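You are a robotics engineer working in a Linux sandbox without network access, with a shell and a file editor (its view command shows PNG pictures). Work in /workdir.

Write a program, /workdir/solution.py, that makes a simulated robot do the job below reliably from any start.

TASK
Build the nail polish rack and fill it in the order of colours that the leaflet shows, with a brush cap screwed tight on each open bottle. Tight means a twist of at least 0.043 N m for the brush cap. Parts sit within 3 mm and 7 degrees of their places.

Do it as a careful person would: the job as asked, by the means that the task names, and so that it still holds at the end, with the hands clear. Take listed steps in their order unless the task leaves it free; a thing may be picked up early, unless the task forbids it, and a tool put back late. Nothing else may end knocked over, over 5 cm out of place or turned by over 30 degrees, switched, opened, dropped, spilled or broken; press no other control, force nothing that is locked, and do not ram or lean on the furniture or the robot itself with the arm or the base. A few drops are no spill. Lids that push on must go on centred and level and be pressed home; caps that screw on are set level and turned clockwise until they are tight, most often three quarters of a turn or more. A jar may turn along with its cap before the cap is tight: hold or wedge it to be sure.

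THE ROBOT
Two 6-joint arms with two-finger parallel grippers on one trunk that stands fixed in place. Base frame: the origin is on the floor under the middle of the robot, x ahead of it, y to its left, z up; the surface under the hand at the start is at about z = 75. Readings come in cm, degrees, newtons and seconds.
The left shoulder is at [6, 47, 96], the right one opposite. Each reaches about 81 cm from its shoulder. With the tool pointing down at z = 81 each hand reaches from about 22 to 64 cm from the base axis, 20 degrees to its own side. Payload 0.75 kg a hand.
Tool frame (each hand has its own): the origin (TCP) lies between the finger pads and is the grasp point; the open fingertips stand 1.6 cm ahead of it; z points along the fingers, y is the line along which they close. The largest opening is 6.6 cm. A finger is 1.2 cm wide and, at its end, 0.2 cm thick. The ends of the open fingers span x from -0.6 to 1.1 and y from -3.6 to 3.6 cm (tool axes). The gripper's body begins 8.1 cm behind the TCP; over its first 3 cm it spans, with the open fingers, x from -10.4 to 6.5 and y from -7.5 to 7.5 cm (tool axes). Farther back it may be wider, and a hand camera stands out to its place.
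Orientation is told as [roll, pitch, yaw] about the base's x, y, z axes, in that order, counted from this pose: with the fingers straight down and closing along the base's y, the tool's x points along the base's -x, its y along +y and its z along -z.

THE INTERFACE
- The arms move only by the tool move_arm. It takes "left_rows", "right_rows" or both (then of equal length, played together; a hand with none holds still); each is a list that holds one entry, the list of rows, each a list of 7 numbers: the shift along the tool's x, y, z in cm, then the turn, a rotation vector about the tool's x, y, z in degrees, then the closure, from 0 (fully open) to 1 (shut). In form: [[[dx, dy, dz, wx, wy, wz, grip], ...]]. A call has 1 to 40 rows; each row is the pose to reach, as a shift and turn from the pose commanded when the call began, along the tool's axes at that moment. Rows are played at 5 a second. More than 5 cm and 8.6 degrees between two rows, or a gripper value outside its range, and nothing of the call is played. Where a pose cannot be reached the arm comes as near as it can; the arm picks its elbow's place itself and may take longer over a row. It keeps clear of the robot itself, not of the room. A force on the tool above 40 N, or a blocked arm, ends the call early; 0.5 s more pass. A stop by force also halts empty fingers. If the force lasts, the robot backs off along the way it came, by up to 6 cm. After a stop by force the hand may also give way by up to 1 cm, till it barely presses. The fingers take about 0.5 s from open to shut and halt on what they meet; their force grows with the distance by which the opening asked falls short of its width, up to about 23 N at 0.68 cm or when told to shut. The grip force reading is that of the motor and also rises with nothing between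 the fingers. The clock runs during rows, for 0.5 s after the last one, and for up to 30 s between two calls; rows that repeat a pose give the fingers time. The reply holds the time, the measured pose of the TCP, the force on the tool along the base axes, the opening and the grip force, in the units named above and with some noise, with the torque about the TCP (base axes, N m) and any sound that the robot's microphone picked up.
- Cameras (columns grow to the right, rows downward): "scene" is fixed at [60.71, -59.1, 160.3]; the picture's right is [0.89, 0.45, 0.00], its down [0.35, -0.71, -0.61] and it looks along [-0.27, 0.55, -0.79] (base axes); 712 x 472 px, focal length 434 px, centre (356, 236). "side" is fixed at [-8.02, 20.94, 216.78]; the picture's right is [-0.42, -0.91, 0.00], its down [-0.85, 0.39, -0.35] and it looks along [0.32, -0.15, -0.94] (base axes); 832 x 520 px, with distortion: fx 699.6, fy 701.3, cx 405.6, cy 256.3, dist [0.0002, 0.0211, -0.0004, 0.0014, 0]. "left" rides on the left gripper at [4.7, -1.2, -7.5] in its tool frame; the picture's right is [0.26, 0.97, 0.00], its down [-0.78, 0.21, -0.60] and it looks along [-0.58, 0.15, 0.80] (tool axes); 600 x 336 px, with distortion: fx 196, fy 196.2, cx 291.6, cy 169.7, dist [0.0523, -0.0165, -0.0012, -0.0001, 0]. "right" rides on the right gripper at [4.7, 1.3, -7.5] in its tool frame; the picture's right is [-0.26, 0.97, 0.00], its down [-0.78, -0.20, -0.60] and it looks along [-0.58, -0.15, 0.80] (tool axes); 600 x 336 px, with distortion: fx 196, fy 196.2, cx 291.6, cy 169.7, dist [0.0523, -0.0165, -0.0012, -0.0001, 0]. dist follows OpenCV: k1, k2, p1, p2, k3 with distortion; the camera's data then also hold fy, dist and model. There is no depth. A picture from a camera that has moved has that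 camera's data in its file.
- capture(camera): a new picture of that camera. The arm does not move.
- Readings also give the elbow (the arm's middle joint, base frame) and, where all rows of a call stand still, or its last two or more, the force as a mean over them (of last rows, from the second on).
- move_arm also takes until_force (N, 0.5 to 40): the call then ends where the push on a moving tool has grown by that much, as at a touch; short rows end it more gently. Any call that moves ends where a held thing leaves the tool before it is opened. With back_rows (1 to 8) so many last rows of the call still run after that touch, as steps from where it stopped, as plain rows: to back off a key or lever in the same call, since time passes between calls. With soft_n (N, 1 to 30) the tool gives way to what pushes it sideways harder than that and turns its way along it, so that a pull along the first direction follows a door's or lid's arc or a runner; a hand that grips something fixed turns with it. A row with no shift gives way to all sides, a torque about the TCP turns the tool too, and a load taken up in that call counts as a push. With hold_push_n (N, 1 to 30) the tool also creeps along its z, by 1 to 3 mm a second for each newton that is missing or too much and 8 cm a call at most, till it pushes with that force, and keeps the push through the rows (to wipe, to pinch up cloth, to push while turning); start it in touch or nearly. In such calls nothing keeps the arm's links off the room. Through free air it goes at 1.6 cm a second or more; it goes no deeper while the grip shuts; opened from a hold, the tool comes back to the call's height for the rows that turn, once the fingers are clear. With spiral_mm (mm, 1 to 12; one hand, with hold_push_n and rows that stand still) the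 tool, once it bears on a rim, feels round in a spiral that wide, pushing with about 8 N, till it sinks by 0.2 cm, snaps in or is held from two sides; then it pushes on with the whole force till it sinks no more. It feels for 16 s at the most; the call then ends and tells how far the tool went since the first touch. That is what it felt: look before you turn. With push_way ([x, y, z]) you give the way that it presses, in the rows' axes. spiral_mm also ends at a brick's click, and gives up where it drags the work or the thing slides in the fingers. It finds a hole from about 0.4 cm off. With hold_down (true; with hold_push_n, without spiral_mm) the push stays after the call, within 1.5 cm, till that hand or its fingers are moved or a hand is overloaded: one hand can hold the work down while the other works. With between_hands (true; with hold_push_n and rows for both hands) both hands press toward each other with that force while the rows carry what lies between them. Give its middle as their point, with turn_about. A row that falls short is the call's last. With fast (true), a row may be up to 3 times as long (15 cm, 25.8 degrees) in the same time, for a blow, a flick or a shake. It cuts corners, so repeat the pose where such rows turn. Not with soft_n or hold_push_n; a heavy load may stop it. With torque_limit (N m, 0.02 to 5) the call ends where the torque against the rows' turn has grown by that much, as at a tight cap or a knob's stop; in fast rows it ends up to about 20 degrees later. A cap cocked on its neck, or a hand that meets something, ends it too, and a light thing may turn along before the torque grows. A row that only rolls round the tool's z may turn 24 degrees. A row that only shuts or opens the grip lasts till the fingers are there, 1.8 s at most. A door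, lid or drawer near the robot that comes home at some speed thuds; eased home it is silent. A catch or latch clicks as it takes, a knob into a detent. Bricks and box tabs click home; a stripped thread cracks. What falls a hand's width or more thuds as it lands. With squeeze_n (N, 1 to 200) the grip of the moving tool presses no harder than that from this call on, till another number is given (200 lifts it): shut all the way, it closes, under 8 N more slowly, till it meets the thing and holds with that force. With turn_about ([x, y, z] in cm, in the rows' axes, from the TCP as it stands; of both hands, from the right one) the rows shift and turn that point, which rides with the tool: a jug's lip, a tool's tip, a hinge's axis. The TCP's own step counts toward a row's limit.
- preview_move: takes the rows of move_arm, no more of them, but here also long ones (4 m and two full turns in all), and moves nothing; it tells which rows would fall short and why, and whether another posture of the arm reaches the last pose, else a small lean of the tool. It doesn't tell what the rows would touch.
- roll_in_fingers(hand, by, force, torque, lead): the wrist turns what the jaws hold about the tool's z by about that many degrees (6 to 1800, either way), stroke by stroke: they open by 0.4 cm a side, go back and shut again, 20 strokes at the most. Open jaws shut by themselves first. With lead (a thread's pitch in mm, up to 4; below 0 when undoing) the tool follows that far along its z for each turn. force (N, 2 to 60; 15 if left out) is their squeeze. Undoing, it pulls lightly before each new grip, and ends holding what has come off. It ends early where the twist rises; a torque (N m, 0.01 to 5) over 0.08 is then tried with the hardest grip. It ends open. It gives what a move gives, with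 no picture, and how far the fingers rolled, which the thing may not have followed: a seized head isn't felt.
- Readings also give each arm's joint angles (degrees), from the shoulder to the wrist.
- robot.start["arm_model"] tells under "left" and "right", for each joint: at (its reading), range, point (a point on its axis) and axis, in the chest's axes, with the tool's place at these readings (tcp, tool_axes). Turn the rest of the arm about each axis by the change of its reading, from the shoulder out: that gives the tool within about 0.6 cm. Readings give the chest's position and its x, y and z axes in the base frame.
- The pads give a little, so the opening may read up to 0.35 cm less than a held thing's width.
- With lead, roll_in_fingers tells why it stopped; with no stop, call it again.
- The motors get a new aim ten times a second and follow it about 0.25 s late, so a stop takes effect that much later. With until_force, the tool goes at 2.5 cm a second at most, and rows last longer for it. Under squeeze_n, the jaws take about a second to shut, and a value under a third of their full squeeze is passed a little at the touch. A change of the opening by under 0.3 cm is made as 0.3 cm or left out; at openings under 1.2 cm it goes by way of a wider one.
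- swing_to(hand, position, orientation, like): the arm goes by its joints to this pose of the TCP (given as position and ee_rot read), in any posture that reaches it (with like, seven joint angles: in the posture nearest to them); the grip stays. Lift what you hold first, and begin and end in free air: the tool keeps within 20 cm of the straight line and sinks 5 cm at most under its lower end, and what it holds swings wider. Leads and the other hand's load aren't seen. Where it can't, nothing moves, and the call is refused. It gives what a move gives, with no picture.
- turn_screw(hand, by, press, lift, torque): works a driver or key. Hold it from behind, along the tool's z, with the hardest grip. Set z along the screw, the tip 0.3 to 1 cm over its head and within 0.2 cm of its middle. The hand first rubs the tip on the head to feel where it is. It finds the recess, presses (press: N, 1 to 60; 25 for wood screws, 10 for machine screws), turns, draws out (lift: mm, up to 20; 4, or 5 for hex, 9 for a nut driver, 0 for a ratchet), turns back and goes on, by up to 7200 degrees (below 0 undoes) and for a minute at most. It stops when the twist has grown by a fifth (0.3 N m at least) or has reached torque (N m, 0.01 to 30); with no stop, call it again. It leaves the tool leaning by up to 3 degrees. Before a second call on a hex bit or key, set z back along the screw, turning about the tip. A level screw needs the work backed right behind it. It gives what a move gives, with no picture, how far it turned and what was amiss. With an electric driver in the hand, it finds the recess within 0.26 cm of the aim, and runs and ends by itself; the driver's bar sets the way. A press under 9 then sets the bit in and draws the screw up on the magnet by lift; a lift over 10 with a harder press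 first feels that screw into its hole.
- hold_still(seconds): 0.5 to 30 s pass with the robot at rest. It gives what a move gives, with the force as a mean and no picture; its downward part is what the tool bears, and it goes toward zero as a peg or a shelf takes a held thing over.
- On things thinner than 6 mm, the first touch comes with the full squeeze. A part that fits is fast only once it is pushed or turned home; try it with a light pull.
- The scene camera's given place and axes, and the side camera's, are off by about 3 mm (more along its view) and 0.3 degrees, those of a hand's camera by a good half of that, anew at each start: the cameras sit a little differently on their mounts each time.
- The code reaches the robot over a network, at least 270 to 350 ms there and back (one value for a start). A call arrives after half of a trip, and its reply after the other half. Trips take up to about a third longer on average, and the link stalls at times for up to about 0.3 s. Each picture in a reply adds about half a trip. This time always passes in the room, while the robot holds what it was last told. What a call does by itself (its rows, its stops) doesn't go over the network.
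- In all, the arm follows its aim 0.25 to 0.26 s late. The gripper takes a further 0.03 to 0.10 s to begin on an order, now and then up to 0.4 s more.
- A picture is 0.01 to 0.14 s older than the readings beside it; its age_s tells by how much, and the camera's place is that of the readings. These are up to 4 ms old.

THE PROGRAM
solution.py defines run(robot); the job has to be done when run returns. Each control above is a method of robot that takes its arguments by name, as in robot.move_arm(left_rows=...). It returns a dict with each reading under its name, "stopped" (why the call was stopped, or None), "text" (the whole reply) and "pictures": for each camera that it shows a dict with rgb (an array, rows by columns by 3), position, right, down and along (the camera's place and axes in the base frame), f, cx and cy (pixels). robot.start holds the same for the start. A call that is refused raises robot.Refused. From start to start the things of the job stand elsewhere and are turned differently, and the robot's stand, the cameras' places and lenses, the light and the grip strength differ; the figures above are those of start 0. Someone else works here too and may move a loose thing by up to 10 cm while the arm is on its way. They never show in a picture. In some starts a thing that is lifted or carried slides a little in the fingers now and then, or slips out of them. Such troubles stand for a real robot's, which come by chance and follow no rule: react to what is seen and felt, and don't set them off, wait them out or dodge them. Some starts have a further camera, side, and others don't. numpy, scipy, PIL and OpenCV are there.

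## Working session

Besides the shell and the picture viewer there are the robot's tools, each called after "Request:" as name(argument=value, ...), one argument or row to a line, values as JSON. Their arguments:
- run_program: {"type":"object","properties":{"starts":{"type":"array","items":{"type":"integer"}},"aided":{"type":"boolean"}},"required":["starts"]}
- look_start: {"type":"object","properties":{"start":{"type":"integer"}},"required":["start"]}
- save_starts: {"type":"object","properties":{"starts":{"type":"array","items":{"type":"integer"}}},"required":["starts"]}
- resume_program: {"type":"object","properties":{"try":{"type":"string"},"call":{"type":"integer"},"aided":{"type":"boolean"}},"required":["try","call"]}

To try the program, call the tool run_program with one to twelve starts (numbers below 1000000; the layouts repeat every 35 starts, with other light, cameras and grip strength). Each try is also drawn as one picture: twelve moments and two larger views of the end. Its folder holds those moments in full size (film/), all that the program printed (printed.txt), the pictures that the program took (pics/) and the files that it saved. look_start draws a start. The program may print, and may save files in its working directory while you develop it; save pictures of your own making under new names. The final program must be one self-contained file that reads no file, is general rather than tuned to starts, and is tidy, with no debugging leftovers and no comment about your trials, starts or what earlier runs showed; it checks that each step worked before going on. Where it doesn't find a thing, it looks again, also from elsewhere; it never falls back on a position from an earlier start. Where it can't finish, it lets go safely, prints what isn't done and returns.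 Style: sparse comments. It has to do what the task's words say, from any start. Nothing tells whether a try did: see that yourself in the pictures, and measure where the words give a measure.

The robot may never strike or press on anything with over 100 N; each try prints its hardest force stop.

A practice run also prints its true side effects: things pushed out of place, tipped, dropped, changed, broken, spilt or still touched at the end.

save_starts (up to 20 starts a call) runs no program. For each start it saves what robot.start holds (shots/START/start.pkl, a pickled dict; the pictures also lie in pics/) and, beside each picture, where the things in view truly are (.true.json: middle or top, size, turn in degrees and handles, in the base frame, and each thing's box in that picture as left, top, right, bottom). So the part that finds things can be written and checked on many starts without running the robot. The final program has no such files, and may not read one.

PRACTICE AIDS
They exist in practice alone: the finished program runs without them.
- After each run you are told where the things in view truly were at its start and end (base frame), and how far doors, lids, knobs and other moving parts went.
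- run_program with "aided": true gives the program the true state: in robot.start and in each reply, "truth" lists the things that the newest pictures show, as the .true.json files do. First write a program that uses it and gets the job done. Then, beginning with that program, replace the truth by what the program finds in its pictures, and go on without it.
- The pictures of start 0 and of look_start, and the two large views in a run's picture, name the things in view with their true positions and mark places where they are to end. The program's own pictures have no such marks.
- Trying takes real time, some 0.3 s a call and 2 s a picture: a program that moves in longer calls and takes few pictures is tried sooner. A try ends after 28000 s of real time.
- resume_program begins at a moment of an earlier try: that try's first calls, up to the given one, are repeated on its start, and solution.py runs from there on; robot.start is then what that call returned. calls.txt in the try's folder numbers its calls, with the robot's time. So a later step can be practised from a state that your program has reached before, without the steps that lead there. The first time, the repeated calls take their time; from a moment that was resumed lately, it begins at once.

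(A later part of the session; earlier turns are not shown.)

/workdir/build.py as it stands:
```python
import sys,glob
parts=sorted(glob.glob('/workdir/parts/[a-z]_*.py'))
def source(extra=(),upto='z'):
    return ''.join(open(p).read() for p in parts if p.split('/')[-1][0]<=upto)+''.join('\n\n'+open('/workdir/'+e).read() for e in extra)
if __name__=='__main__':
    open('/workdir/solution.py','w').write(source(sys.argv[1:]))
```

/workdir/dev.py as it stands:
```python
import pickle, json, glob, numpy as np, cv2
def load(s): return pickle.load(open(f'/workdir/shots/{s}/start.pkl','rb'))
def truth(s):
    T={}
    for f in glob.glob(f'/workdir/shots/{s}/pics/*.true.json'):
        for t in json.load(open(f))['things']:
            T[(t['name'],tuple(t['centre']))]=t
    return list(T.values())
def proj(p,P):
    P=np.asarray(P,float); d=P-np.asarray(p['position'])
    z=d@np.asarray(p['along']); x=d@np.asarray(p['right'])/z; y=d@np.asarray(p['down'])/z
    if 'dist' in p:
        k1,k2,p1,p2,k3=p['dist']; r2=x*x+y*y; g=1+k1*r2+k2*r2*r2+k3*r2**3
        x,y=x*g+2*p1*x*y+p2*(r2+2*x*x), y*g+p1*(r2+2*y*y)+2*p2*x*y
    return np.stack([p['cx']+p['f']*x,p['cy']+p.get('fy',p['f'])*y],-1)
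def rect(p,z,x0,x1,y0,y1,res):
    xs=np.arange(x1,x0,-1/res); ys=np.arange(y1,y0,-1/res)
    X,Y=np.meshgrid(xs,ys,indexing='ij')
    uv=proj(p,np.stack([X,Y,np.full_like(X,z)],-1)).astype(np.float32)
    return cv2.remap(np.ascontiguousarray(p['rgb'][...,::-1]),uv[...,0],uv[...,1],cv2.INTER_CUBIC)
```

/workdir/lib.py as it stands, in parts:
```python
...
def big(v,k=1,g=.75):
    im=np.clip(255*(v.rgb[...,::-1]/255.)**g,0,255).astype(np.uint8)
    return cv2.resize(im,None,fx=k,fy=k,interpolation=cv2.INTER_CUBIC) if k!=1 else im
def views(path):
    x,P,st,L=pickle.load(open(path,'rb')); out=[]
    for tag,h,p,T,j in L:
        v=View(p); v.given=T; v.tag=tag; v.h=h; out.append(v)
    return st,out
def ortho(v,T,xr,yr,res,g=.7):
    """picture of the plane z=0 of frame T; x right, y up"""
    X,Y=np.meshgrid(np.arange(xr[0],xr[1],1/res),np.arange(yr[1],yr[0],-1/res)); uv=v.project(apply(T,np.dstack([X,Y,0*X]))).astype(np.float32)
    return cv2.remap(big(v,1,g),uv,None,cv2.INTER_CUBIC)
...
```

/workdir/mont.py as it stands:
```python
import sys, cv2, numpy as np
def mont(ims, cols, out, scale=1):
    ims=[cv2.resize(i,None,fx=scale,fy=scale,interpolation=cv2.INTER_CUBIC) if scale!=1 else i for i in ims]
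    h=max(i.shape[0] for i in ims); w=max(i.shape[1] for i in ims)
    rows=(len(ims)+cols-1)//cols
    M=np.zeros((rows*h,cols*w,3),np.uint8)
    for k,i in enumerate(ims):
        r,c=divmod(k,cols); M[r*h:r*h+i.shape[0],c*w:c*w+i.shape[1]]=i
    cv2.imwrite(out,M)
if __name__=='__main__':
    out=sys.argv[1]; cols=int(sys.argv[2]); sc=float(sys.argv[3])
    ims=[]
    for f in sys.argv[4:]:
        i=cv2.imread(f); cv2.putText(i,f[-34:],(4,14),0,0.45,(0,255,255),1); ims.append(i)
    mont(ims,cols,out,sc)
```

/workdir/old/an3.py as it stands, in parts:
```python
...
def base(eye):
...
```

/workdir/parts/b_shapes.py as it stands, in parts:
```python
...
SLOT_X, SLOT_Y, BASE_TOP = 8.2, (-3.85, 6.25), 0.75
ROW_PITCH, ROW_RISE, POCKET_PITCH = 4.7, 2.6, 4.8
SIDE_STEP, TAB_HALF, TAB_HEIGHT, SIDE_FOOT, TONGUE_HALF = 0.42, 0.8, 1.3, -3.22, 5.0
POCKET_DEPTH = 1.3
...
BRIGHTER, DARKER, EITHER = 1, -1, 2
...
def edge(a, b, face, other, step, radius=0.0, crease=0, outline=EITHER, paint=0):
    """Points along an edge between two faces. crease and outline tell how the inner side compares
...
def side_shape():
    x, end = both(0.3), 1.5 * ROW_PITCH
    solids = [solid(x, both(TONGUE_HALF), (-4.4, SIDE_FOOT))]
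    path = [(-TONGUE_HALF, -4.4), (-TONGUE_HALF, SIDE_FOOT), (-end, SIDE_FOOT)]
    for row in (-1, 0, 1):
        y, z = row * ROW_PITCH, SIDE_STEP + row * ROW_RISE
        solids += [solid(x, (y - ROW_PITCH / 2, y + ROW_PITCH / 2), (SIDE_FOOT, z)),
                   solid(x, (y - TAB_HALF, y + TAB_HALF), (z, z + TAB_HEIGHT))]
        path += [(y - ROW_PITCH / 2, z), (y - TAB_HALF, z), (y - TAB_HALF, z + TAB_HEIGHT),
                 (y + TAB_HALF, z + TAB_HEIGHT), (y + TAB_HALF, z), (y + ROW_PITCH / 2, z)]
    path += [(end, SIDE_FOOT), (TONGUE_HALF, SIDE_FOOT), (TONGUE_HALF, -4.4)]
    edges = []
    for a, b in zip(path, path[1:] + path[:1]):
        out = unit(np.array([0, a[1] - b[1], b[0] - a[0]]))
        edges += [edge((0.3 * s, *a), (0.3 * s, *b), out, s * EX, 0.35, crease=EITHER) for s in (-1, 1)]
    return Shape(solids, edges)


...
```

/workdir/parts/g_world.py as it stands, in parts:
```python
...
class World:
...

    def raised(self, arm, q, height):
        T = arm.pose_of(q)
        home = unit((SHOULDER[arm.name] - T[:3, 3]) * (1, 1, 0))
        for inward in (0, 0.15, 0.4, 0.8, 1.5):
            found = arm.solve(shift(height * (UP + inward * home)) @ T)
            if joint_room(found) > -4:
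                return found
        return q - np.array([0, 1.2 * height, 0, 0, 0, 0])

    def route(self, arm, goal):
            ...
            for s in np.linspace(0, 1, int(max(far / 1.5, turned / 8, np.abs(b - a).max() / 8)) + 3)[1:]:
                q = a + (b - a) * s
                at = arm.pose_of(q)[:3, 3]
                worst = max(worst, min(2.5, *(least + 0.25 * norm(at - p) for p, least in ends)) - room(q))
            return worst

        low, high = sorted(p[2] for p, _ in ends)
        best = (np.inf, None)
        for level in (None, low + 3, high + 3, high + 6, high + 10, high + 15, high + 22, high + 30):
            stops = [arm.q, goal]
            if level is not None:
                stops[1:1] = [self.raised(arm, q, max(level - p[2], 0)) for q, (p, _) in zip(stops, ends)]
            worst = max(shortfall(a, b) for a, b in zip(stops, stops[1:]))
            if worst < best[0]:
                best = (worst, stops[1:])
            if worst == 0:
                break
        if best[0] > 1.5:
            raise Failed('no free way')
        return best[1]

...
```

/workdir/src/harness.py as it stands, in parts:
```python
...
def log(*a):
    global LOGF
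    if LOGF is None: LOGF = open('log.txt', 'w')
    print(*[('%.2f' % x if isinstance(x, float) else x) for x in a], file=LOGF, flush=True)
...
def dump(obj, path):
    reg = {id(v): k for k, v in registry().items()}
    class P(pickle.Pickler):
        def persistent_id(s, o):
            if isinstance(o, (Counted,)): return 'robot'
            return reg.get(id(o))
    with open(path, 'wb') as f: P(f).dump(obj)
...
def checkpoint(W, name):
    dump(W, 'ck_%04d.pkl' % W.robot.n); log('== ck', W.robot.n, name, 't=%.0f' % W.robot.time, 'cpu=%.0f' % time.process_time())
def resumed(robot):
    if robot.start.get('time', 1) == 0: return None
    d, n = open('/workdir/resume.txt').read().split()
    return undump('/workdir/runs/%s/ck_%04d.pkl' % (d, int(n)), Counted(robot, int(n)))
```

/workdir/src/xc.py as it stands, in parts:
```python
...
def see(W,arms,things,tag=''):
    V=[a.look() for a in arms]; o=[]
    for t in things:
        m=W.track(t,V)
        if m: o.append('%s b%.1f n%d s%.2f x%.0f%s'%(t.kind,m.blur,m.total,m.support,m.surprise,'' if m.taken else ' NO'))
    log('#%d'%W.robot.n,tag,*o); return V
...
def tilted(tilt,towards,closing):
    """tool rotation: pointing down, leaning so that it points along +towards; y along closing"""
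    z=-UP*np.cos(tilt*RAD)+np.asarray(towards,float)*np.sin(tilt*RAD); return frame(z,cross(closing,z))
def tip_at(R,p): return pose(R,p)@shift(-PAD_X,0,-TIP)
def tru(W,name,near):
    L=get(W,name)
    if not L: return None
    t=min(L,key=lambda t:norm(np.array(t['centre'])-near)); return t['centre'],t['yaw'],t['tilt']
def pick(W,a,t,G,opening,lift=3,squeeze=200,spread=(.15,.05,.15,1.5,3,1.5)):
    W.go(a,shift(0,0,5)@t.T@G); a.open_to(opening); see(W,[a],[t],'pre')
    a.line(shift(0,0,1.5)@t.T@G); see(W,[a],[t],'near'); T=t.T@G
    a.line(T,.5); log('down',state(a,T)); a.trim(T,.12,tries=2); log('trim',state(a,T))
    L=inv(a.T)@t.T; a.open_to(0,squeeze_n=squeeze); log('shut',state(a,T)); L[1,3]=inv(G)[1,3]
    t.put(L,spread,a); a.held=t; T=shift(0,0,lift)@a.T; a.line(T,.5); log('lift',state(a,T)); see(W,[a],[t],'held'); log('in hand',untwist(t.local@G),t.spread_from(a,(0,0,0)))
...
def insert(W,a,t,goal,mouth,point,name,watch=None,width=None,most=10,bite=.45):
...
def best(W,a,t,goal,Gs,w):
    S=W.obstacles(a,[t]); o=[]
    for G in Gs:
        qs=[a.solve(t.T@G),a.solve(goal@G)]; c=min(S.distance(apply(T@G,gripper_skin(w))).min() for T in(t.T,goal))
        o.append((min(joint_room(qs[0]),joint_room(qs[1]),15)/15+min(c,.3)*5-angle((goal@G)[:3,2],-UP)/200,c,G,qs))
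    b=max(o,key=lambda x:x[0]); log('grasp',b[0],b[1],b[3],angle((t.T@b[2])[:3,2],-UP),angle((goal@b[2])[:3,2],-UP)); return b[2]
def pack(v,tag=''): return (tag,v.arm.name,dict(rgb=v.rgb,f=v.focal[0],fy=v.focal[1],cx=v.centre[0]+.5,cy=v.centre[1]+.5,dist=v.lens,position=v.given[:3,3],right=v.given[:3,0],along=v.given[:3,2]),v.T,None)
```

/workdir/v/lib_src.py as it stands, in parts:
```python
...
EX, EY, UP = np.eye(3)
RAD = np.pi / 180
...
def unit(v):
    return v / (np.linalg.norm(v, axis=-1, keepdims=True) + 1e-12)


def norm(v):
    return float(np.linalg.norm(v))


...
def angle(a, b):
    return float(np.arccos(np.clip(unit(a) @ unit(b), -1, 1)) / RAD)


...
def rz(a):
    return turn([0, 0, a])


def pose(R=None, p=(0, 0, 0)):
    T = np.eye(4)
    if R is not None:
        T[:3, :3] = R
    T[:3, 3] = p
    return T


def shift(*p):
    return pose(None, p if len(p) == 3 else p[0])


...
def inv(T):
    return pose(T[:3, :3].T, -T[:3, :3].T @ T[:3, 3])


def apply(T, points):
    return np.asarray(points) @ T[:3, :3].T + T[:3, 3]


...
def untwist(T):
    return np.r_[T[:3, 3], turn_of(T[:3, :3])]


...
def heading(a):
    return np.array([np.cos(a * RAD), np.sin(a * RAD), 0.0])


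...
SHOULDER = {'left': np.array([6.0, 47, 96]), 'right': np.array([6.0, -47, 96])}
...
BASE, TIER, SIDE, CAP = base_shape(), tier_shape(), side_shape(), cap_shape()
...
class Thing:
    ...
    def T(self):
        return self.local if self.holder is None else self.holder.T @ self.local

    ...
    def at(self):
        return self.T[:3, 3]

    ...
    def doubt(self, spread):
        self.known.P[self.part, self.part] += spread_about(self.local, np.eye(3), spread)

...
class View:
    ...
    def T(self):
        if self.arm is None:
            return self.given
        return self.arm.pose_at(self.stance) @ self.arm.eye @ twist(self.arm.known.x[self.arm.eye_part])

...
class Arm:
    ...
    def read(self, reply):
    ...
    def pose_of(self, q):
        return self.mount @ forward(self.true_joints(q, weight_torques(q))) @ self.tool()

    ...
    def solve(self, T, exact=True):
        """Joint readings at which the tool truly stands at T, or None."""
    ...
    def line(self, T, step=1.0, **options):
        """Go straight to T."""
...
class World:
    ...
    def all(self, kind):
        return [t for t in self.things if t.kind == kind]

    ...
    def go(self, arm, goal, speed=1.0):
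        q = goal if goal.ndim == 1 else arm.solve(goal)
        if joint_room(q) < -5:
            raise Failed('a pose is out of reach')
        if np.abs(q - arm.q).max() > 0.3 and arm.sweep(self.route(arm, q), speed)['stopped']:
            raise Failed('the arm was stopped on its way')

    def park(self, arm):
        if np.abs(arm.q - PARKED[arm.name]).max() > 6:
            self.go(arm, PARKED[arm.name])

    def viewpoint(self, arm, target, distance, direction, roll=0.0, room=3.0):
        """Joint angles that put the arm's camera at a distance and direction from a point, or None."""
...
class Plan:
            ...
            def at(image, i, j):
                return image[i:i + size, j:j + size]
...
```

Request:
resume_program(
  try="014_start0",
  call=81,
  aided=true,
)

```text
start 0: the program ran to its end; ended at 173 s after 1 calls; force stops 0; side effects: rack cheek is still touched; picture: runs/015_start0/film.png
truly, at the start (base frame, cm): polish rack base middle [45.8, 4.4, 75.7], turned -94.0 degrees; stepped side middle [36.7, 26.3, 80.1], turned -89.0 degrees; stepped side middle [51.9, 26.5, 80.1], turned -89.0 degrees; pocket tier middle [32.2, 46.2, 76.4], turned -100.0 degrees; pocket tier middle [43.6, 41.4, 76.4], turned -89.0 degrees; pocket tier middle [61.9, 42.1, 76.3], turned 9.0 degrees; polish bottle middle [64.7, -28.7, 76.3], turned -128.0 degrees; polish bottle middle [32.4, -16.6, 79.1], turned -138.0 degrees; polish bottle middle [29.7, -27.0, 79.1], turned -17.0 degrees; polish bottle middle [48.7, -10.7, 79.1], turned 122.0 degrees; polish bottle middle [39.3, -14.2, 78.0], turned 162.0 degrees; polish bottle middle [34.9, -34.3, 79.1], turned 93.0 degrees; polish bottle middle [42.3, -38.0, 78.0],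 turned 32.0 degrees; polish bottle middle [51.6, -26.6, 78.0], turned -70.0 degrees; polish bottle middle [44.8, -23.2, 78.0], turned -4.0 degrees; brush cap middle [57.3, -4.9, 75.9], turned 126.0 degrees
truly, at the end (base frame, cm): polish rack base middle [34.5, 3.8, 75.7], turned -89.0 degrees; stepped side middle [35.4, 6.0, 90.7], turned -89.0 degrees; stepped side middle [51.8, 26.5, 80.1], turned -89.0 degrees; pocket tier middle [32.2, 46.2, 76.4], turned -100.0 degrees; pocket tier middle [43.5, 41.4, 76.4], turned -89.0 degrees; pocket tier middle [61.9, 42.1, 76.3], turned 9.0 degrees; polish bottle middle [64.7, -28.7, 76.3], turned -128.0 degrees; polish bottle middle [32.4, -16.6, 79.1], turned -138.0 degrees; polish bottle middle [29.7, -27.0, 79.1], turned -17.0 degrees; polish bottle middle [48.7, -10.7, 79.1], turned 122.0 degrees; polish bottle middle [39.3, -14.2, 78.0], turned 162.0 degrees; polish bottle middle [34.9, -34.3, 79.1], turned 93.0 degrees; polish bottle middle [42.3, -38.0, 78.0], turned 32.0 degrees; polish bottle middle [51.6, -26.6, 78.0], turned -70.0 degrees; polish bottle middle [44.8, -23.2, 78.0], turned -4.0 degrees; brush cap middle [57.3, -4.9, 75.9], turned 126.0 degrees
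```

```bash
cd /workdir && tail -8 runs/015_start0/log.txt | cut -c1-150; cat > t.py <<'EOF'
from lib import *
TS=pickle.load(open('runs/015_start0/views.pkl','rb'))[0]; _,V=views('runs/015_start0/views.pkl')
ims=[]
for k in (0,len(V)-4):
    v=V[k]; T=TS[k]; s=np.sign(apply(inv(T),v.T[:3,3])[0]); print(apply(inv(T),v.T[:3,3]))
    F=T@pose(np.array([[0,0,1],[1,0,0],[0,1,0]]),(0.3*s,0,0))
    im=ortho(v,F,(-8,8),(-5.2,5.2),48)
    for e in SIDE.edges:
        if e[0]*s>0: cv2.circle(im,(int((e[1]+8)*48),int((5.2-e[2])*48)),1,(0,0,255),-1)
    ims.append(im)
cv2.imwrite('v/a.png',np.vstack([np.hstack(ims),np.hstack([big(V[0]),big(V[1]),np.zeros((336,336,3),np.uint8)])]))
EOF
python3 t.py
```

```text
([35.4, 6.0, 90.7], -89.0, 0) [35.4   5.94 90.75]Traceback (most recent call last):
  File "/workdir/t.py", line 5, in <module>
    v=V[k]; T=TS[k]; s=np.sign(apply(inv(T),v.T[:3,3])[0]); print(apply(inv(T),v.T[:3,3]))
      ~^^^
IndexError: list index out of range
```

```bash
cd /workdir && cat >> src/xc.py <<'EOF'
def nearest_view(W,b,p,ideal,dist,room=1.5):
    C=[(angle(dv,ideal)+3*abs(d-dist),d,dv) for d in(dist,dist+3,dist+6) for az in range(0,360,15) for el in range(-10,90,10) for dv in[heading(az)*np.cos(el*RAD)+UP*np.sin(el*RAD)]]
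    for c,d,dv in sorted(C,key=lambda x:x[0])[:300]:
        for r in range(0,360,30):
            q=W.viewpoint(b,p,d,dv,r,room)
            if q is not None: log('view',c,d,dv,r,q); return q
EOF
cat > src/x4.py <<'EOF'
def run(robot):
    W=resumed(robot); a=W.arms['left']; b=W.arms['right']; base=W.base; t=a.held; L=[]; TS=[]
    a.line(shift(0,-2,9)@a.T)
    for d,dv in((14,(0,-1,.1)),(14,(.4,-1,.3)),(14,(-.5,-1,.3)),(16,(0,-1,.8))):
        W.go(b,nearest_view(W,b,t.at+(0,0,-1),dv,d)); V=see(W,[a,b],[base]); L+=[pack(v) for v in V[::-1]]; TS+=[t.T,t.T]
    pickle.dump((TS,None,None,L),open('views.pkl','wb')); log(tru(W,'stepped side',t.at),t.at)
EOF
python3 build.py src/harness.py src/xc.py src/x4.py; sed -i 's/015_start0/016_start0/g; s/(0,len(V)-4)/(0,4)/' t.py
```

```text
(no output)
```

Request:
resume_program(
  try="014_start0",
  call=81,
  aided=true,
)

```text
start 0: the program crashed; ended at 177 s after 4 calls; force stops 0; side effects: rack cheek is still touched; picture: runs/016_start0/film.png
truly, at the start (base frame, cm): polish rack base middle [45.8, 4.4, 75.7], turned -94.0 degrees; stepped side middle [36.7, 26.3, 80.1], turned -89.0 degrees; stepped side middle [51.9, 26.5, 80.1], turned -89.0 degrees; pocket tier middle [32.2, 46.2, 76.4], turned -100.0 degrees; pocket tier middle [43.6, 41.4, 76.4], turned -89.0 degrees; pocket tier middle [61.9, 42.1, 76.3], turned 9.0 degrees; polish bottle middle [64.7, -28.7, 76.3], turned -128.0 degrees; polish bottle middle [32.4, -16.6, 79.1], turned -138.0 degrees; polish bottle middle [29.7, -27.0, 79.1], turned -17.0 degrees; polish bottle middle [48.7, -10.7, 79.1], turned 122.0 degrees; polish bottle middle [39.3, -14.2, 78.0], turned 162.0 degrees; polish bottle middle [34.9,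 -34.3, 79.1], turned 93.0 degrees; polish bottle middle [42.3, -38.0, 78.0], turned 32.0 degrees; polish bottle middle [51.6, -26.6, 78.0], turned -70.0 degrees; polish bottle middle [44.8, -23.2, 78.0], turned -4.0 degrees; brush cap middle [57.3, -4.9, 75.9], turned 126.0 degrees
truly, at the end (base frame, cm): polish rack base middle [34.5, 3.8, 75.7], turned -89.0 degrees; stepped side middle [35.5, 9.9, 91.0], turned -89.0 degrees; stepped side middle [51.8, 26.5, 80.1], turned -89.0 degrees; pocket tier middle [32.2, 46.2, 76.4], turned -100.0 degrees; pocket tier middle [43.5, 41.4, 76.4], turned -89.0 degrees; pocket tier middle [61.9, 42.1, 76.3], turned 9.0 degrees; polish bottle middle [64.7, -28.7, 76.3], turned -128.0 degrees; polish bottle middle [32.4, -16.6, 79.1], turned -138.0 degrees; polish bottle middle [29.7, -27.0, 79.1], turned -17.0 degrees; polish bottle middle [48.7, -10.7, 79.1], turned 122.0 degrees; polish bottle middle [39.3, -14.2, 78.0], turned 162.0 degrees; polish bottle middle [34.9, -34.3, 79.1], turned 93.0 degrees; polish bottle middle [42.3, -38.0, 78.0], turned 32.0 degrees; polish bottle middle [51.6, -26.6, 78.0], turned -70.0 degrees; polish bottle middle [44.8, -23.2, 78.0], turned -4.0 degrees; brush cap middle [57.3, -4.9, 75.9], turned 126.0 degrees
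Traceback (most recent call last):
  File "solution.py", line 1350, in run
    W.go(b,nearest_view(W,b,t.at+(0,0,-1),dv,d)); V=see(W,[a,b],[base]); L+=[pack(v) for v in V[::-1]]; TS+=[t.T,t.T]
    ~~~~^^^^^^^^^^^^^^^^^^^^^^^^^^^^^^^^^^^^^^^^
  File "solution.py", line 1091, in go
    if np.abs(q - arm.q).max() > 0.3 and arm.sweep(self.route(arm, q), speed)['stopped']:
                                                   ~~~~~~~~~~^^^^^^^^
  File "solution.py", line 1084, in route
    raise Failed('no free way')
<run_path>.Failed: no free way
```

```bash
cd /workdir && tail -9 runs/016_start0/log.txt | cut -c1-150; python3 t.py
```

```text
view 5.71 14 [-0. -1.  0.] 300 [  46.71   36.58   89.55   89.49   45.4  -117.91]
#85  base b0.6 n138 s0.98 x1
view 7.85 14 [ 0.24 -0.91  0.34] 90 [ 40.96  56.38  71.75 103.23  79.24  13.78]Traceback (most recent call last):
  File "/workdir/t.py", line 2, in <module>
    TS=pickle.load(open('runs/016_start0/views.pkl','rb'))[0]; _,V=views('runs/016_start0/views.pkl')
                   ~~~~^^^^^^^^^^^^^^^^^^^^^^^^^^^^^^^^^^
FileNotFoundError: [Errno 2] No such file or directory: 'runs/016_start0/views.pkl'
```

```bash
cd /workdir && python3 - <<'EOF'
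s=open('parts/g_world.py').read()
s=s.replace('''    def raised(self, arm, q, height):
        T = arm.pose_of(q)
        home = unit((SHOULDER[arm.name] - T[:3, 3]) * (1, 1, 0))
        for inward in (0, 0.15, 0.4, 0.8, 1.5):
            found = arm.solve(shift(height * (UP + inward * home)) @ T)
''','''    def raised(self, arm, q, height, back=0.0):
        T = arm.pose_of(q)
        home = unit((SHOULDER[arm.name] - T[:3, 3]) * (1, 1, 0))
        for inward in (0, 0.15, 0.4, 0.8, 1.5):
            found = arm.solve(shift(height * UP + (height * inward + back) * home) @ T)
''')
a=s.index('        for level in (None'); b=s.index('            worst = max(shortfall')
s=s[:a]+'''        levels = (low + 3, high + 3, high + 6, high + 10, high + 15, high + 22, high + 30)
        for back, level in [(0, None), *itertools.product((0, 8, 16), levels)]:
            stops = [arm.q, goal]
            if level is not None:
                stops[1:1] = [self.raised(arm, q, max(level - p[2], 0), back) for q, (p, _) in zip(stops, ends)]
'''+s[b:]
open('parts/g_world.py','w').write(s)
EOF
python3 build.py src/harness.py src/xc.py src/x4.py; sed -i 's/016_start0/017_start0/g' t.py
```

```text
(no output)
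```

Request:
resume_program(
  try="014_start0",
  call=81,
  aided=true,
)

```text
start 0: the program ran to its end; ended at 199 s after 13 calls; force stops 0; side effects: rack cheek is still touched; picture: runs/017_start0/film.png
truly, at the start (base frame, cm): polish rack base middle [45.8, 4.4, 75.7], turned -94.0 degrees; stepped side middle [36.7, 26.3, 80.1], turned -89.0 degrees; stepped side middle [51.9, 26.5, 80.1], turned -89.0 degrees; pocket tier middle [32.2, 46.2, 76.4], turned -100.0 degrees; pocket tier middle [43.6, 41.4, 76.4], turned -89.0 degrees; pocket tier middle [61.9, 42.1, 76.3], turned 9.0 degrees; polish bottle middle [64.7, -28.7, 76.3], turned -128.0 degrees; polish bottle middle [32.4, -16.6, 79.1], turned -138.0 degrees; polish bottle middle [29.7, -27.0, 79.1], turned -17.0 degrees; polish bottle middle [48.7, -10.7, 79.1], turned 122.0 degrees; polish bottle middle [39.3, -14.2, 78.0], turned 162.0 degrees; polish bottle middle [34.9, -34.3, 79.1], turned 93.0 degrees; polish bottle middle [42.3, -38.0, 78.0], turned 32.0 degrees; polish bottle middle [51.6, -26.6, 78.0], turned -70.0 degrees; polish bottle middle [44.8, -23.2, 78.0], turned -4.0 degrees; brush cap middle [57.3, -4.9, 75.9], turned 126.0 degrees
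truly, at the end (base frame, cm): polish rack base middle [34.5, 3.8, 75.7], turned -89.0 degrees; stepped side middle [35.5, 9.8, 91.5], turned -89.0 degrees; stepped side middle [51.8, 26.5, 80.1], turned -89.0 degrees; pocket tier middle [32.2, 46.2, 76.4], turned -100.0 degrees; pocket tier middle [43.5, 41.4, 76.4], turned -89.0 degrees; pocket tier middle [61.9, 42.1, 76.3], turned 9.0 degrees; polish bottle middle [64.7, -28.7, 76.3], turned -128.0 degrees; polish bottle middle [32.4, -16.6, 79.1], turned -138.0 degrees; polish bottle middle [29.7, -27.0, 79.1], turned -17.0 degrees; polish bottle middle [48.7, -10.7, 79.1], turned 122.0 degrees; polish bottle middle [39.3, -14.2, 78.0], turned 162.0 degrees; polish bottle middle [34.9, -34.3, 79.1], turned 93.0 degrees; polish bottle middle [42.3, -38.0, 78.0], turned 32.0 degrees; polish bottle middle [51.6, -26.6, 78.0], turned -70.0 degrees; polish bottle middle [44.8, -23.2, 78.0], turned -4.0 degrees; brush cap middle [57.3, -4.9, 75.9], turned 126.0 degrees
```

```bash
cd /workdir && tail -9 runs/017_start0/log.txt | cut -c1-150; python3 t.py
```

```text
view 5.71 14 [-0. -1.  0.] 300 [  46.71   36.58   89.55   89.49   45.4  -117.91]
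#85  base b0.6 n137 s0.98 x1
view 7.85 14 [ 0.24 -0.91  0.34] 90 [ 40.94  56.32  71.8  103.22  79.25  13.79]
#88  base b1.0 n188 s0.96 x1
view 21.35 17 [-0.25 -0.95  0.17] 60 [ 42.66  39.97  99.35 113.    66.98 -54.41]
#91  base b1.2 n211 s0.95 x1
view 1.34 16 [-0.   -0.77  0.64] 120 [ 45.21  33.01  95.71 103.08  50.04  25.12]
#94  base b0.6 n221 s0.96 x1
([35.5, 9.8, 91.5], -89.0, 1) [35.51  9.71 91.48]
[14.08 -0.13 -1.89]
[16.12 -5.03  1.58]
```

View /workdir/v/a.png

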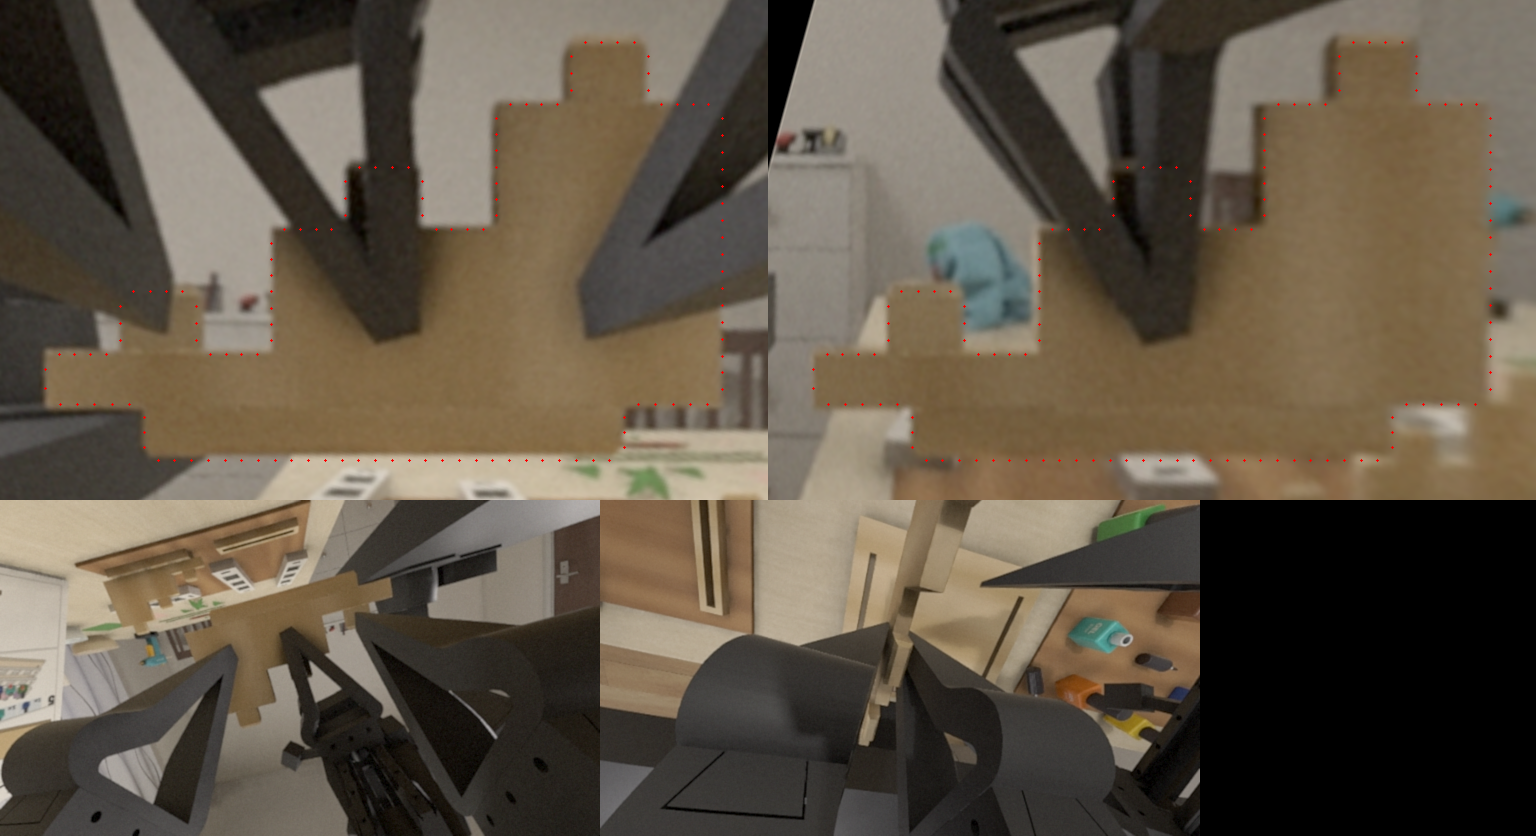

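```bash
cd /workdir && echo "014_start0 93" > resume.txt && python3 - <<'EOF'
s=open('parts/b_shapes.py').read()
s=s.replace("SIDE_STEP, TAB_HALF, TAB_HEIGHT, SIDE_FOOT, TONGUE_HALF = 0.42, 0.8, 1.3, -3.22, 5.0","SIDE_STEP, TAB_HALF, TAB_HEIGHT, SIDE_FOOT, TONGUE_HALF = 0.4, 0.8, 1.4, -3.4, 5.0")
s=s.replace('''        edges += [edge((0.3 * s, *a), (0.3 * s, *b), out, s * EX, 0.35, crease=EITHER) for s in (-1, 1)]
''','''        half = 0.15 if a[1] == b[1] and norm(np.subtract(a, b)) in (2 * TAB_HALF, 2 * TONGUE_HALF) else 0.3
        edges += [edge((half * s, *a), (half * s, *b), out, s * EX, 0.35, crease=EITHER) for s in (-1, 1)]
''') if False else s
open('parts/b_shapes.py','w').write(s)
EOF
cat > src/x3.py <<'EOF'
def run(robot):
    W=resumed(robot); a=W.arms['left']; b=W.arms['right']; base=W.base
    W.go(b,nearest_view(W,b,base.at+(0,0,4),(0.2,-1,.7),27,3)); W.s.doubt((.1,.2,.2,1,1,1)); see(W,[a,b],[base,W.s]); log(untwist(W.s.local))
    s=[t for t in W.all('side') if t is not W.s][0]; goal=shift(SLOT_X,1.2,BASE_TOP-SIDE_FOOT); s.doubt((.1,.1,.1,1,1,1))
    G=best(W,a,s,base.T@goal,[tip_at(tilted(k,EY,c*EX),(0,0.3,-1.8)) for k in range(-45,50,5) for c in(1,-1)],2)
    pick(W,a,s,G,2.4); insert(W,a,s,goal,1.0,(0,0,-4.4),'stepped side',b)
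    for row in(1,0,-1):
        t=min([t for t in W.all('tier') if t.holder is None],key=lambda t:t.at[0]); t.doubt((.1,.1,.1,1,1,1))
        goal=shift(0,1.2+row*ROW_PITCH,BASE_TOP-SIDE_FOOT+SIDE_STEP+row*ROW_RISE+.8)
        if (t.T[:3,0]@base.T[:3,0])<0: goal=goal@pose(rz(180))
        G=best(W,a,t,base.T@goal,[tip_at(tilted(k,EX,c*EY),(0,0,-.3)) for k in range(-45,50,5) for c in(1,-1)],4.8)
        pick(W,a,t,G,5.6); insert(W,a,t,goal,1.4,(0,0,-.8),'pocket tier',b,width=4.7)
    W.park(a); checkpoint(W,'rack')
EOF
python3 build.py src/harness.py src/xc.py src/x3.py; cat > lg <<'EOF'
#!/bin/bash
# lg RUN [grep pattern]
f=$(ls -d /workdir/runs/$1*| head -1)/log.txt
grep -E "${2:-.}" $f | sed -E 's/miss None //; s/ e \[[^]]*\]//; s/  */ /g; s/\[ /[/g; s/([ [-])0\./\1./g' | cut -c1-${3:-150}
EOF
chmod +x lg
```

```text
(no output)
```

Request:
resume_program(
  try="014_start0",
  call=93,
  aided=true,
)

```text
start 0: the program crashed; ended at 507 s after 213 calls; force stops 0; side effects: rack tier is still touched; rack tier is still touched; picture: runs/018_start0/film.png
truly, at the start (base frame, cm): polish rack base middle [45.8, 4.4, 75.7], turned -94.0 degrees; stepped side middle [36.7, 26.3, 80.1], turned -89.0 degrees; stepped side middle [51.9, 26.5, 80.1], turned -89.0 degrees; pocket tier middle [32.2, 46.2, 76.4], turned -100.0 degrees; pocket tier middle [43.6, 41.4, 76.4], turned -89.0 degrees; pocket tier middle [61.9, 42.1, 76.3], turned 9.0 degrees; polish bottle middle [64.7, -28.7, 76.3], turned -128.0 degrees; polish bottle middle [32.4, -16.6, 79.1], turned -138.0 degrees; polish bottle middle [29.7, -27.0, 79.1], turned -17.0 degrees; polish bottle middle [48.7, -10.7, 79.1], turned 122.0 degrees; polish bottle middle [39.3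, -14.2, 78.0], turned 162.0 degrees; polish bottle middle [34.9, -34.3, 79.1], turned 93.0 degrees; polish bottle middle [42.3, -38.0, 78.0], turned 32.0 degrees; polish bottle middle [51.6, -26.6, 78.0], turned -70.0 degrees; polish bottle middle [44.8, -23.2, 78.0], turned -4.0 degrees; brush cap middle [57.3, -4.9, 75.9], turned 126.0 degrees
truly, at the end (base frame, cm): polish rack base middle [34.6, 3.7, 75.7], turned -89.0 degrees; stepped side middle [35.6, 12.0, 79.9], turned -89.0 degrees; stepped side middle [36.1, -4.4, 79.9], turned -89.0 degrees; pocket tier middle [40.6, 3.9, 83.7], turned -89.0 degrees; pocket tier middle [35.5, 3.8, 83.0], turned -90.0 degrees; pocket tier middle [61.9, 42.0, 76.3], turned 9.0 degrees; polish bottle middle [64.7, -28.7, 76.3], turned -128.0 degrees; polish bottle middle [32.4, -16.6, 79.1], turned -138.0 degrees; polish bottle middle [29.7, -27.0, 79.1], turned -17.0 degrees; polish bottle middle [48.7, -10.7, 79.1], turned 122.0 degrees; polish bottle middle [39.3, -14.2, 78.0], turned 162.0 degrees; polish bottle middle [34.9, -34.3, 79.1], turned 93.0 degrees; polish bottle middle [42.3, -38.0, 78.0], turned 32.0 degrees; polish bottle middle [51.6, -26.6, 78.0], turned -70.0 degrees; polish bottle middle [44.8, -23.2, 78.0], turned -4.0 degrees; brush cap middle [57.3, -4.9, 75.9], turned 126.0 degrees
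Traceback (most recent call last):
  File "solution.py", line 1358, in run
    pick(W,a,t,G,5.6); insert(W,a,t,goal,1.4,(0,0,-.8),'pocket tier',b,width=4.7)
                       ~~~~~~^^^^^^^^^^^^^^^^^^^^^^^^^^^^^^^^^^^^^^^^^^^^^^^^^^^^
  File "solution.py", line 1319, in insert
    else: raise Failed('no entry')
          ^^^^^^^^^^^^^^^^^^^^^^^^
<run_path>.Failed: no entry
```

```bash
cd /workdir && ./lg 018 '^(\[|hover|==|peck|more|press|end|grasp|in hand)'
```

```text
[-8.17 1.33 3.93 -.71 -.03 -.26]
grasp 2.22 1.32 [array([-28.95, 30.17, 103.86, 24.76, 23.06, -53.05]), array([-68.54, 53.28, 58.52, 26.84, 58.79, -84.52])] 24.46 25.00
in hand [-.1 .02 .05 -.36 -2.71 -.21] [.02 .06 .1 1.24 .22 .26]
hover [-.11 -.04 1.52 .14 .35 -.31] spread [.01 .02 .02 .15 .14 .13] [1.03 .94 1.05 1.05 .99 .99]
== ck 111 hover stepped side t=219 cpu=2
peck [. .] [-.05 .01 .53 -.01 .27 -.01] F [-.2, -.2, 4.4] w .51 g 24
press 2 [-.03 -.05 -. -.26 -.1 .33] F [1.9, -4.7, 5.4] w .51 g 23
press 2 [-.03 -.07 -.04 -.35 -.11 .43] F [-1.1, 4.7, 8.5] w .51 g 23
press 6 [-.01 -.1 -.04 -.8 -.69 .79] F [7.0, -9.6, 5.4] w .51 g 23
press 10 [.01 -.19 -.07 -1.95 -1.33 1.57] F [-.5, 13.0, 12.4] w .51 g 23
[-.21 -.02 -.07 .11 -1.33 .58] true ([35.8, -4.3, 79.9], -88.0, 2) ([34.4, 3.8, 75.7], -89.0, 0)
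end [-.18 -. -.13 .17 -.35 -.06] true ([35.8, -4.4, 79.9], -88.0, 0) ([34.4, 3.7, 75.7], -89.0, 0)
== ck 125 placed stepped side t=239 cpu=2
grasp 2.50 .52 [array([-1.44, 11.05, 141.2 , .37, 25.65, -84.69]), array([-52.08, 45.19, 59.64, -.09, 72.48, -146.71])] .35 .01
in hand [.03 .01 -.01 .22 -.37 .24] [.01 .01 .02 .45 .16 .12]
hover [-.06 -.16 2.21 -.21 .2 .16] spread [.03 .02 .02 .22 .08 .1 ] [1.1 .99 1.04 1.15 1.18 1.03]
== ck 140 hover pocket tier t=266 cpu=2
peck [. .] [-.06 -.01 .91 -.09 . .11] F [-1.6, 1.7, 3.6] w 4.11 g 23
press 2 [-.16 -.08 .25 -.09 -. .11] F [1.3, -3.4, 4.0] w 4.11 g 23
press 2 [-.08 -.06 -.06 .02 -.3 .11] F [-2.6, 4.1, 8.1] w 4.11 g 23
press 2 [-.1 -.06 -.04 .11 -.19 .01] F [-5.9, 7.8, 3.3] w 4.11 g 23
press 6 [-.1 -.05 -.06 -. .1 . ] F [-10.4, 13.4, 5.7] w 4.11 g 23
press 10 [-.12 -.04 -.06 -. .1 -. ] F [10.5, -14.4, 12.9] w 4.11 g 23
[-.13 -.04 -.01 -.07 .03 .02] true ([40.3, 4.0, 83.7], -89.0, 0) ([34.4, 3.7, 75.7], -89.0, 0)
end [-.13 .02 -.07 .09 -.05 .06] true ([40.3, 4.0, 83.7], -89.0, 0) ([34.4, 3.7, 75.7], -89.0, 0)
== ck 158 placed pocket tier t=292 cpu=3
grasp -1.42 -.48 [array([-8.23, 24.68, 115.24, -.07, 37.9 , -101.71]), array([-56.14, 41.2 , 72.38, -.36, 63.69, -149.84])] .17 .00
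in hand [.01 .01 .04 .31 -.16 -.31] [.01 .01 .02 .49 .16 .12]
hover [.23 -.01 2.61 .25 -.22 -.35] spread [.03 .02 .02 .21 .08 .09] [1.06 .93 1.15 1.13 1.24 1.09]
== ck 173 hover pocket tier t=317 cpu=3
peck [. .] [.5 -.19 1.93 .22 -.92 -.14] F [-5.5, -4.5, 23.4] w 4.11 g 23
more [.48 -.31 1.73 .33 -.81 -.04] F [-.8, -5.7, 16.8] w 4.11 g 22
peck [. .] [.37 -.14 1.79 .31 -.77 -.39] F [-4.7, -8.3, 23.0] w 4.11 g 23
more [.39 -.19 1.77 .31 -.67 -.39] F [-1.1, -8.2, 20.3] w 4.11 g 23
peck [.12 . ] [.46 -.08 1.79 .24 -.63 -.15] F [-6.8, -6.4, 22.9] w 4.11 g 22
more [.47 -.16 1.76 .15 -.53 -.06] F [-4.7, -4.6, 19.3] w 4.11 g 23
peck [-.12 . ] [.26 -.1 1.7 .2 -.91 .06] F [-4.9, -7.2, 23.4] w 4.11 g 23
more [.34 -.17 1.66 .11 -1.12 -.04] F [-2.8, -8.1, 21.5] w 4.11 g 23
peck [. .12] [.21 . 1.65 .3 -.43 -.27] F [-11.1, 1.6, 22.6] w 4.11 g 23
more [.31 -.11 1.62 .3 -.53 -.27] F [-1.3, -10.0, 25.0] w 4.11 g 23
peck [. -.12] [.23 -.14 1.58 .29 -.47 .05] F [-6.9, -4.3, 21.3] w 4.11 g 23
more [.29 -.18 1.55 .31 -.66 .35] F [-6.9, .1, 18.5] w 4.11 g 22
peck [.12 .12] [.46 -.07 1.61 .12 -.71 .04] F [-3.4, -7.2, 22.7] w 4.11 g 23
more [.38 -.22 1.39 -.2 -.43 .02] F [-5.3, -4.5, 19.4] w 4.11 g 23
peck [-.12 -.12] [.04 -.34 1.34 -.12 -.04 .02] F [-6.4, 2.3, 17.5] w 4.11 g 23
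more [.05 -.34 1.33 -.11 -.15 .02] F [-3.9, -3.2, 20.1] w 4.11 g 23
peck [.12 -.12] [.51 -.15 1.6 .38 -.6 -.2 ] F [-1.3, -5.1, 20.4] w 4.11 g 23
more [.59 -.16 1.56 .38 -.7 -.2 ] F [-2.5, -3.8, 18.1] w 4.11 g 23
peck [-.12 .12] [.33 -.03 1.72 .12 -.79 -.07] F [-6.0, -1.9, 21.3] w 4.11 g 23
more [.52 -.11 1.68 .35 -1.07 .04] F [-1.3, -7.3, 21.2] w 4.11 g 23
peck [.24 . ] [.68 -.05 1.71 .43 -.86 -.08] F [-3.5, -4.3, 21.4] w 4.11 g 23
more [.75 -.13 1.58 .65 -.94 .13] F [-8.8, 5.9, 16.4] w 4.11 g 23
peck [-.24 . ] [-.07 -.13 1.62 .23 -.27 -.34] F [-10.3, 5.0, 17.8] w 4.11 g 23
more [.04 -.15 1.55 .54 -.34 -.23] F [2.2, -10.8, 21.1] w 4.11 g 23
peck [. .24] [.33 .18 1.75 .2 -.51 -.22] F [-8.7, 1.3, 20.9] w 4.11 g 23
more [.44 .03 1.66 .21 -.61 -.22] F [-10.1, 5.3, 17.6] w 4.11 g 23
peck [. -.24] [.02 -.25 1.36 -.02 -.21 -.36] F [-5.6, 3.9, 16.9] w 4.11 g 23
more [.12 -.23 1.31 .09 -.51 -.46] F [.7, -8.3, 21.0] w 4.11 g 23
```

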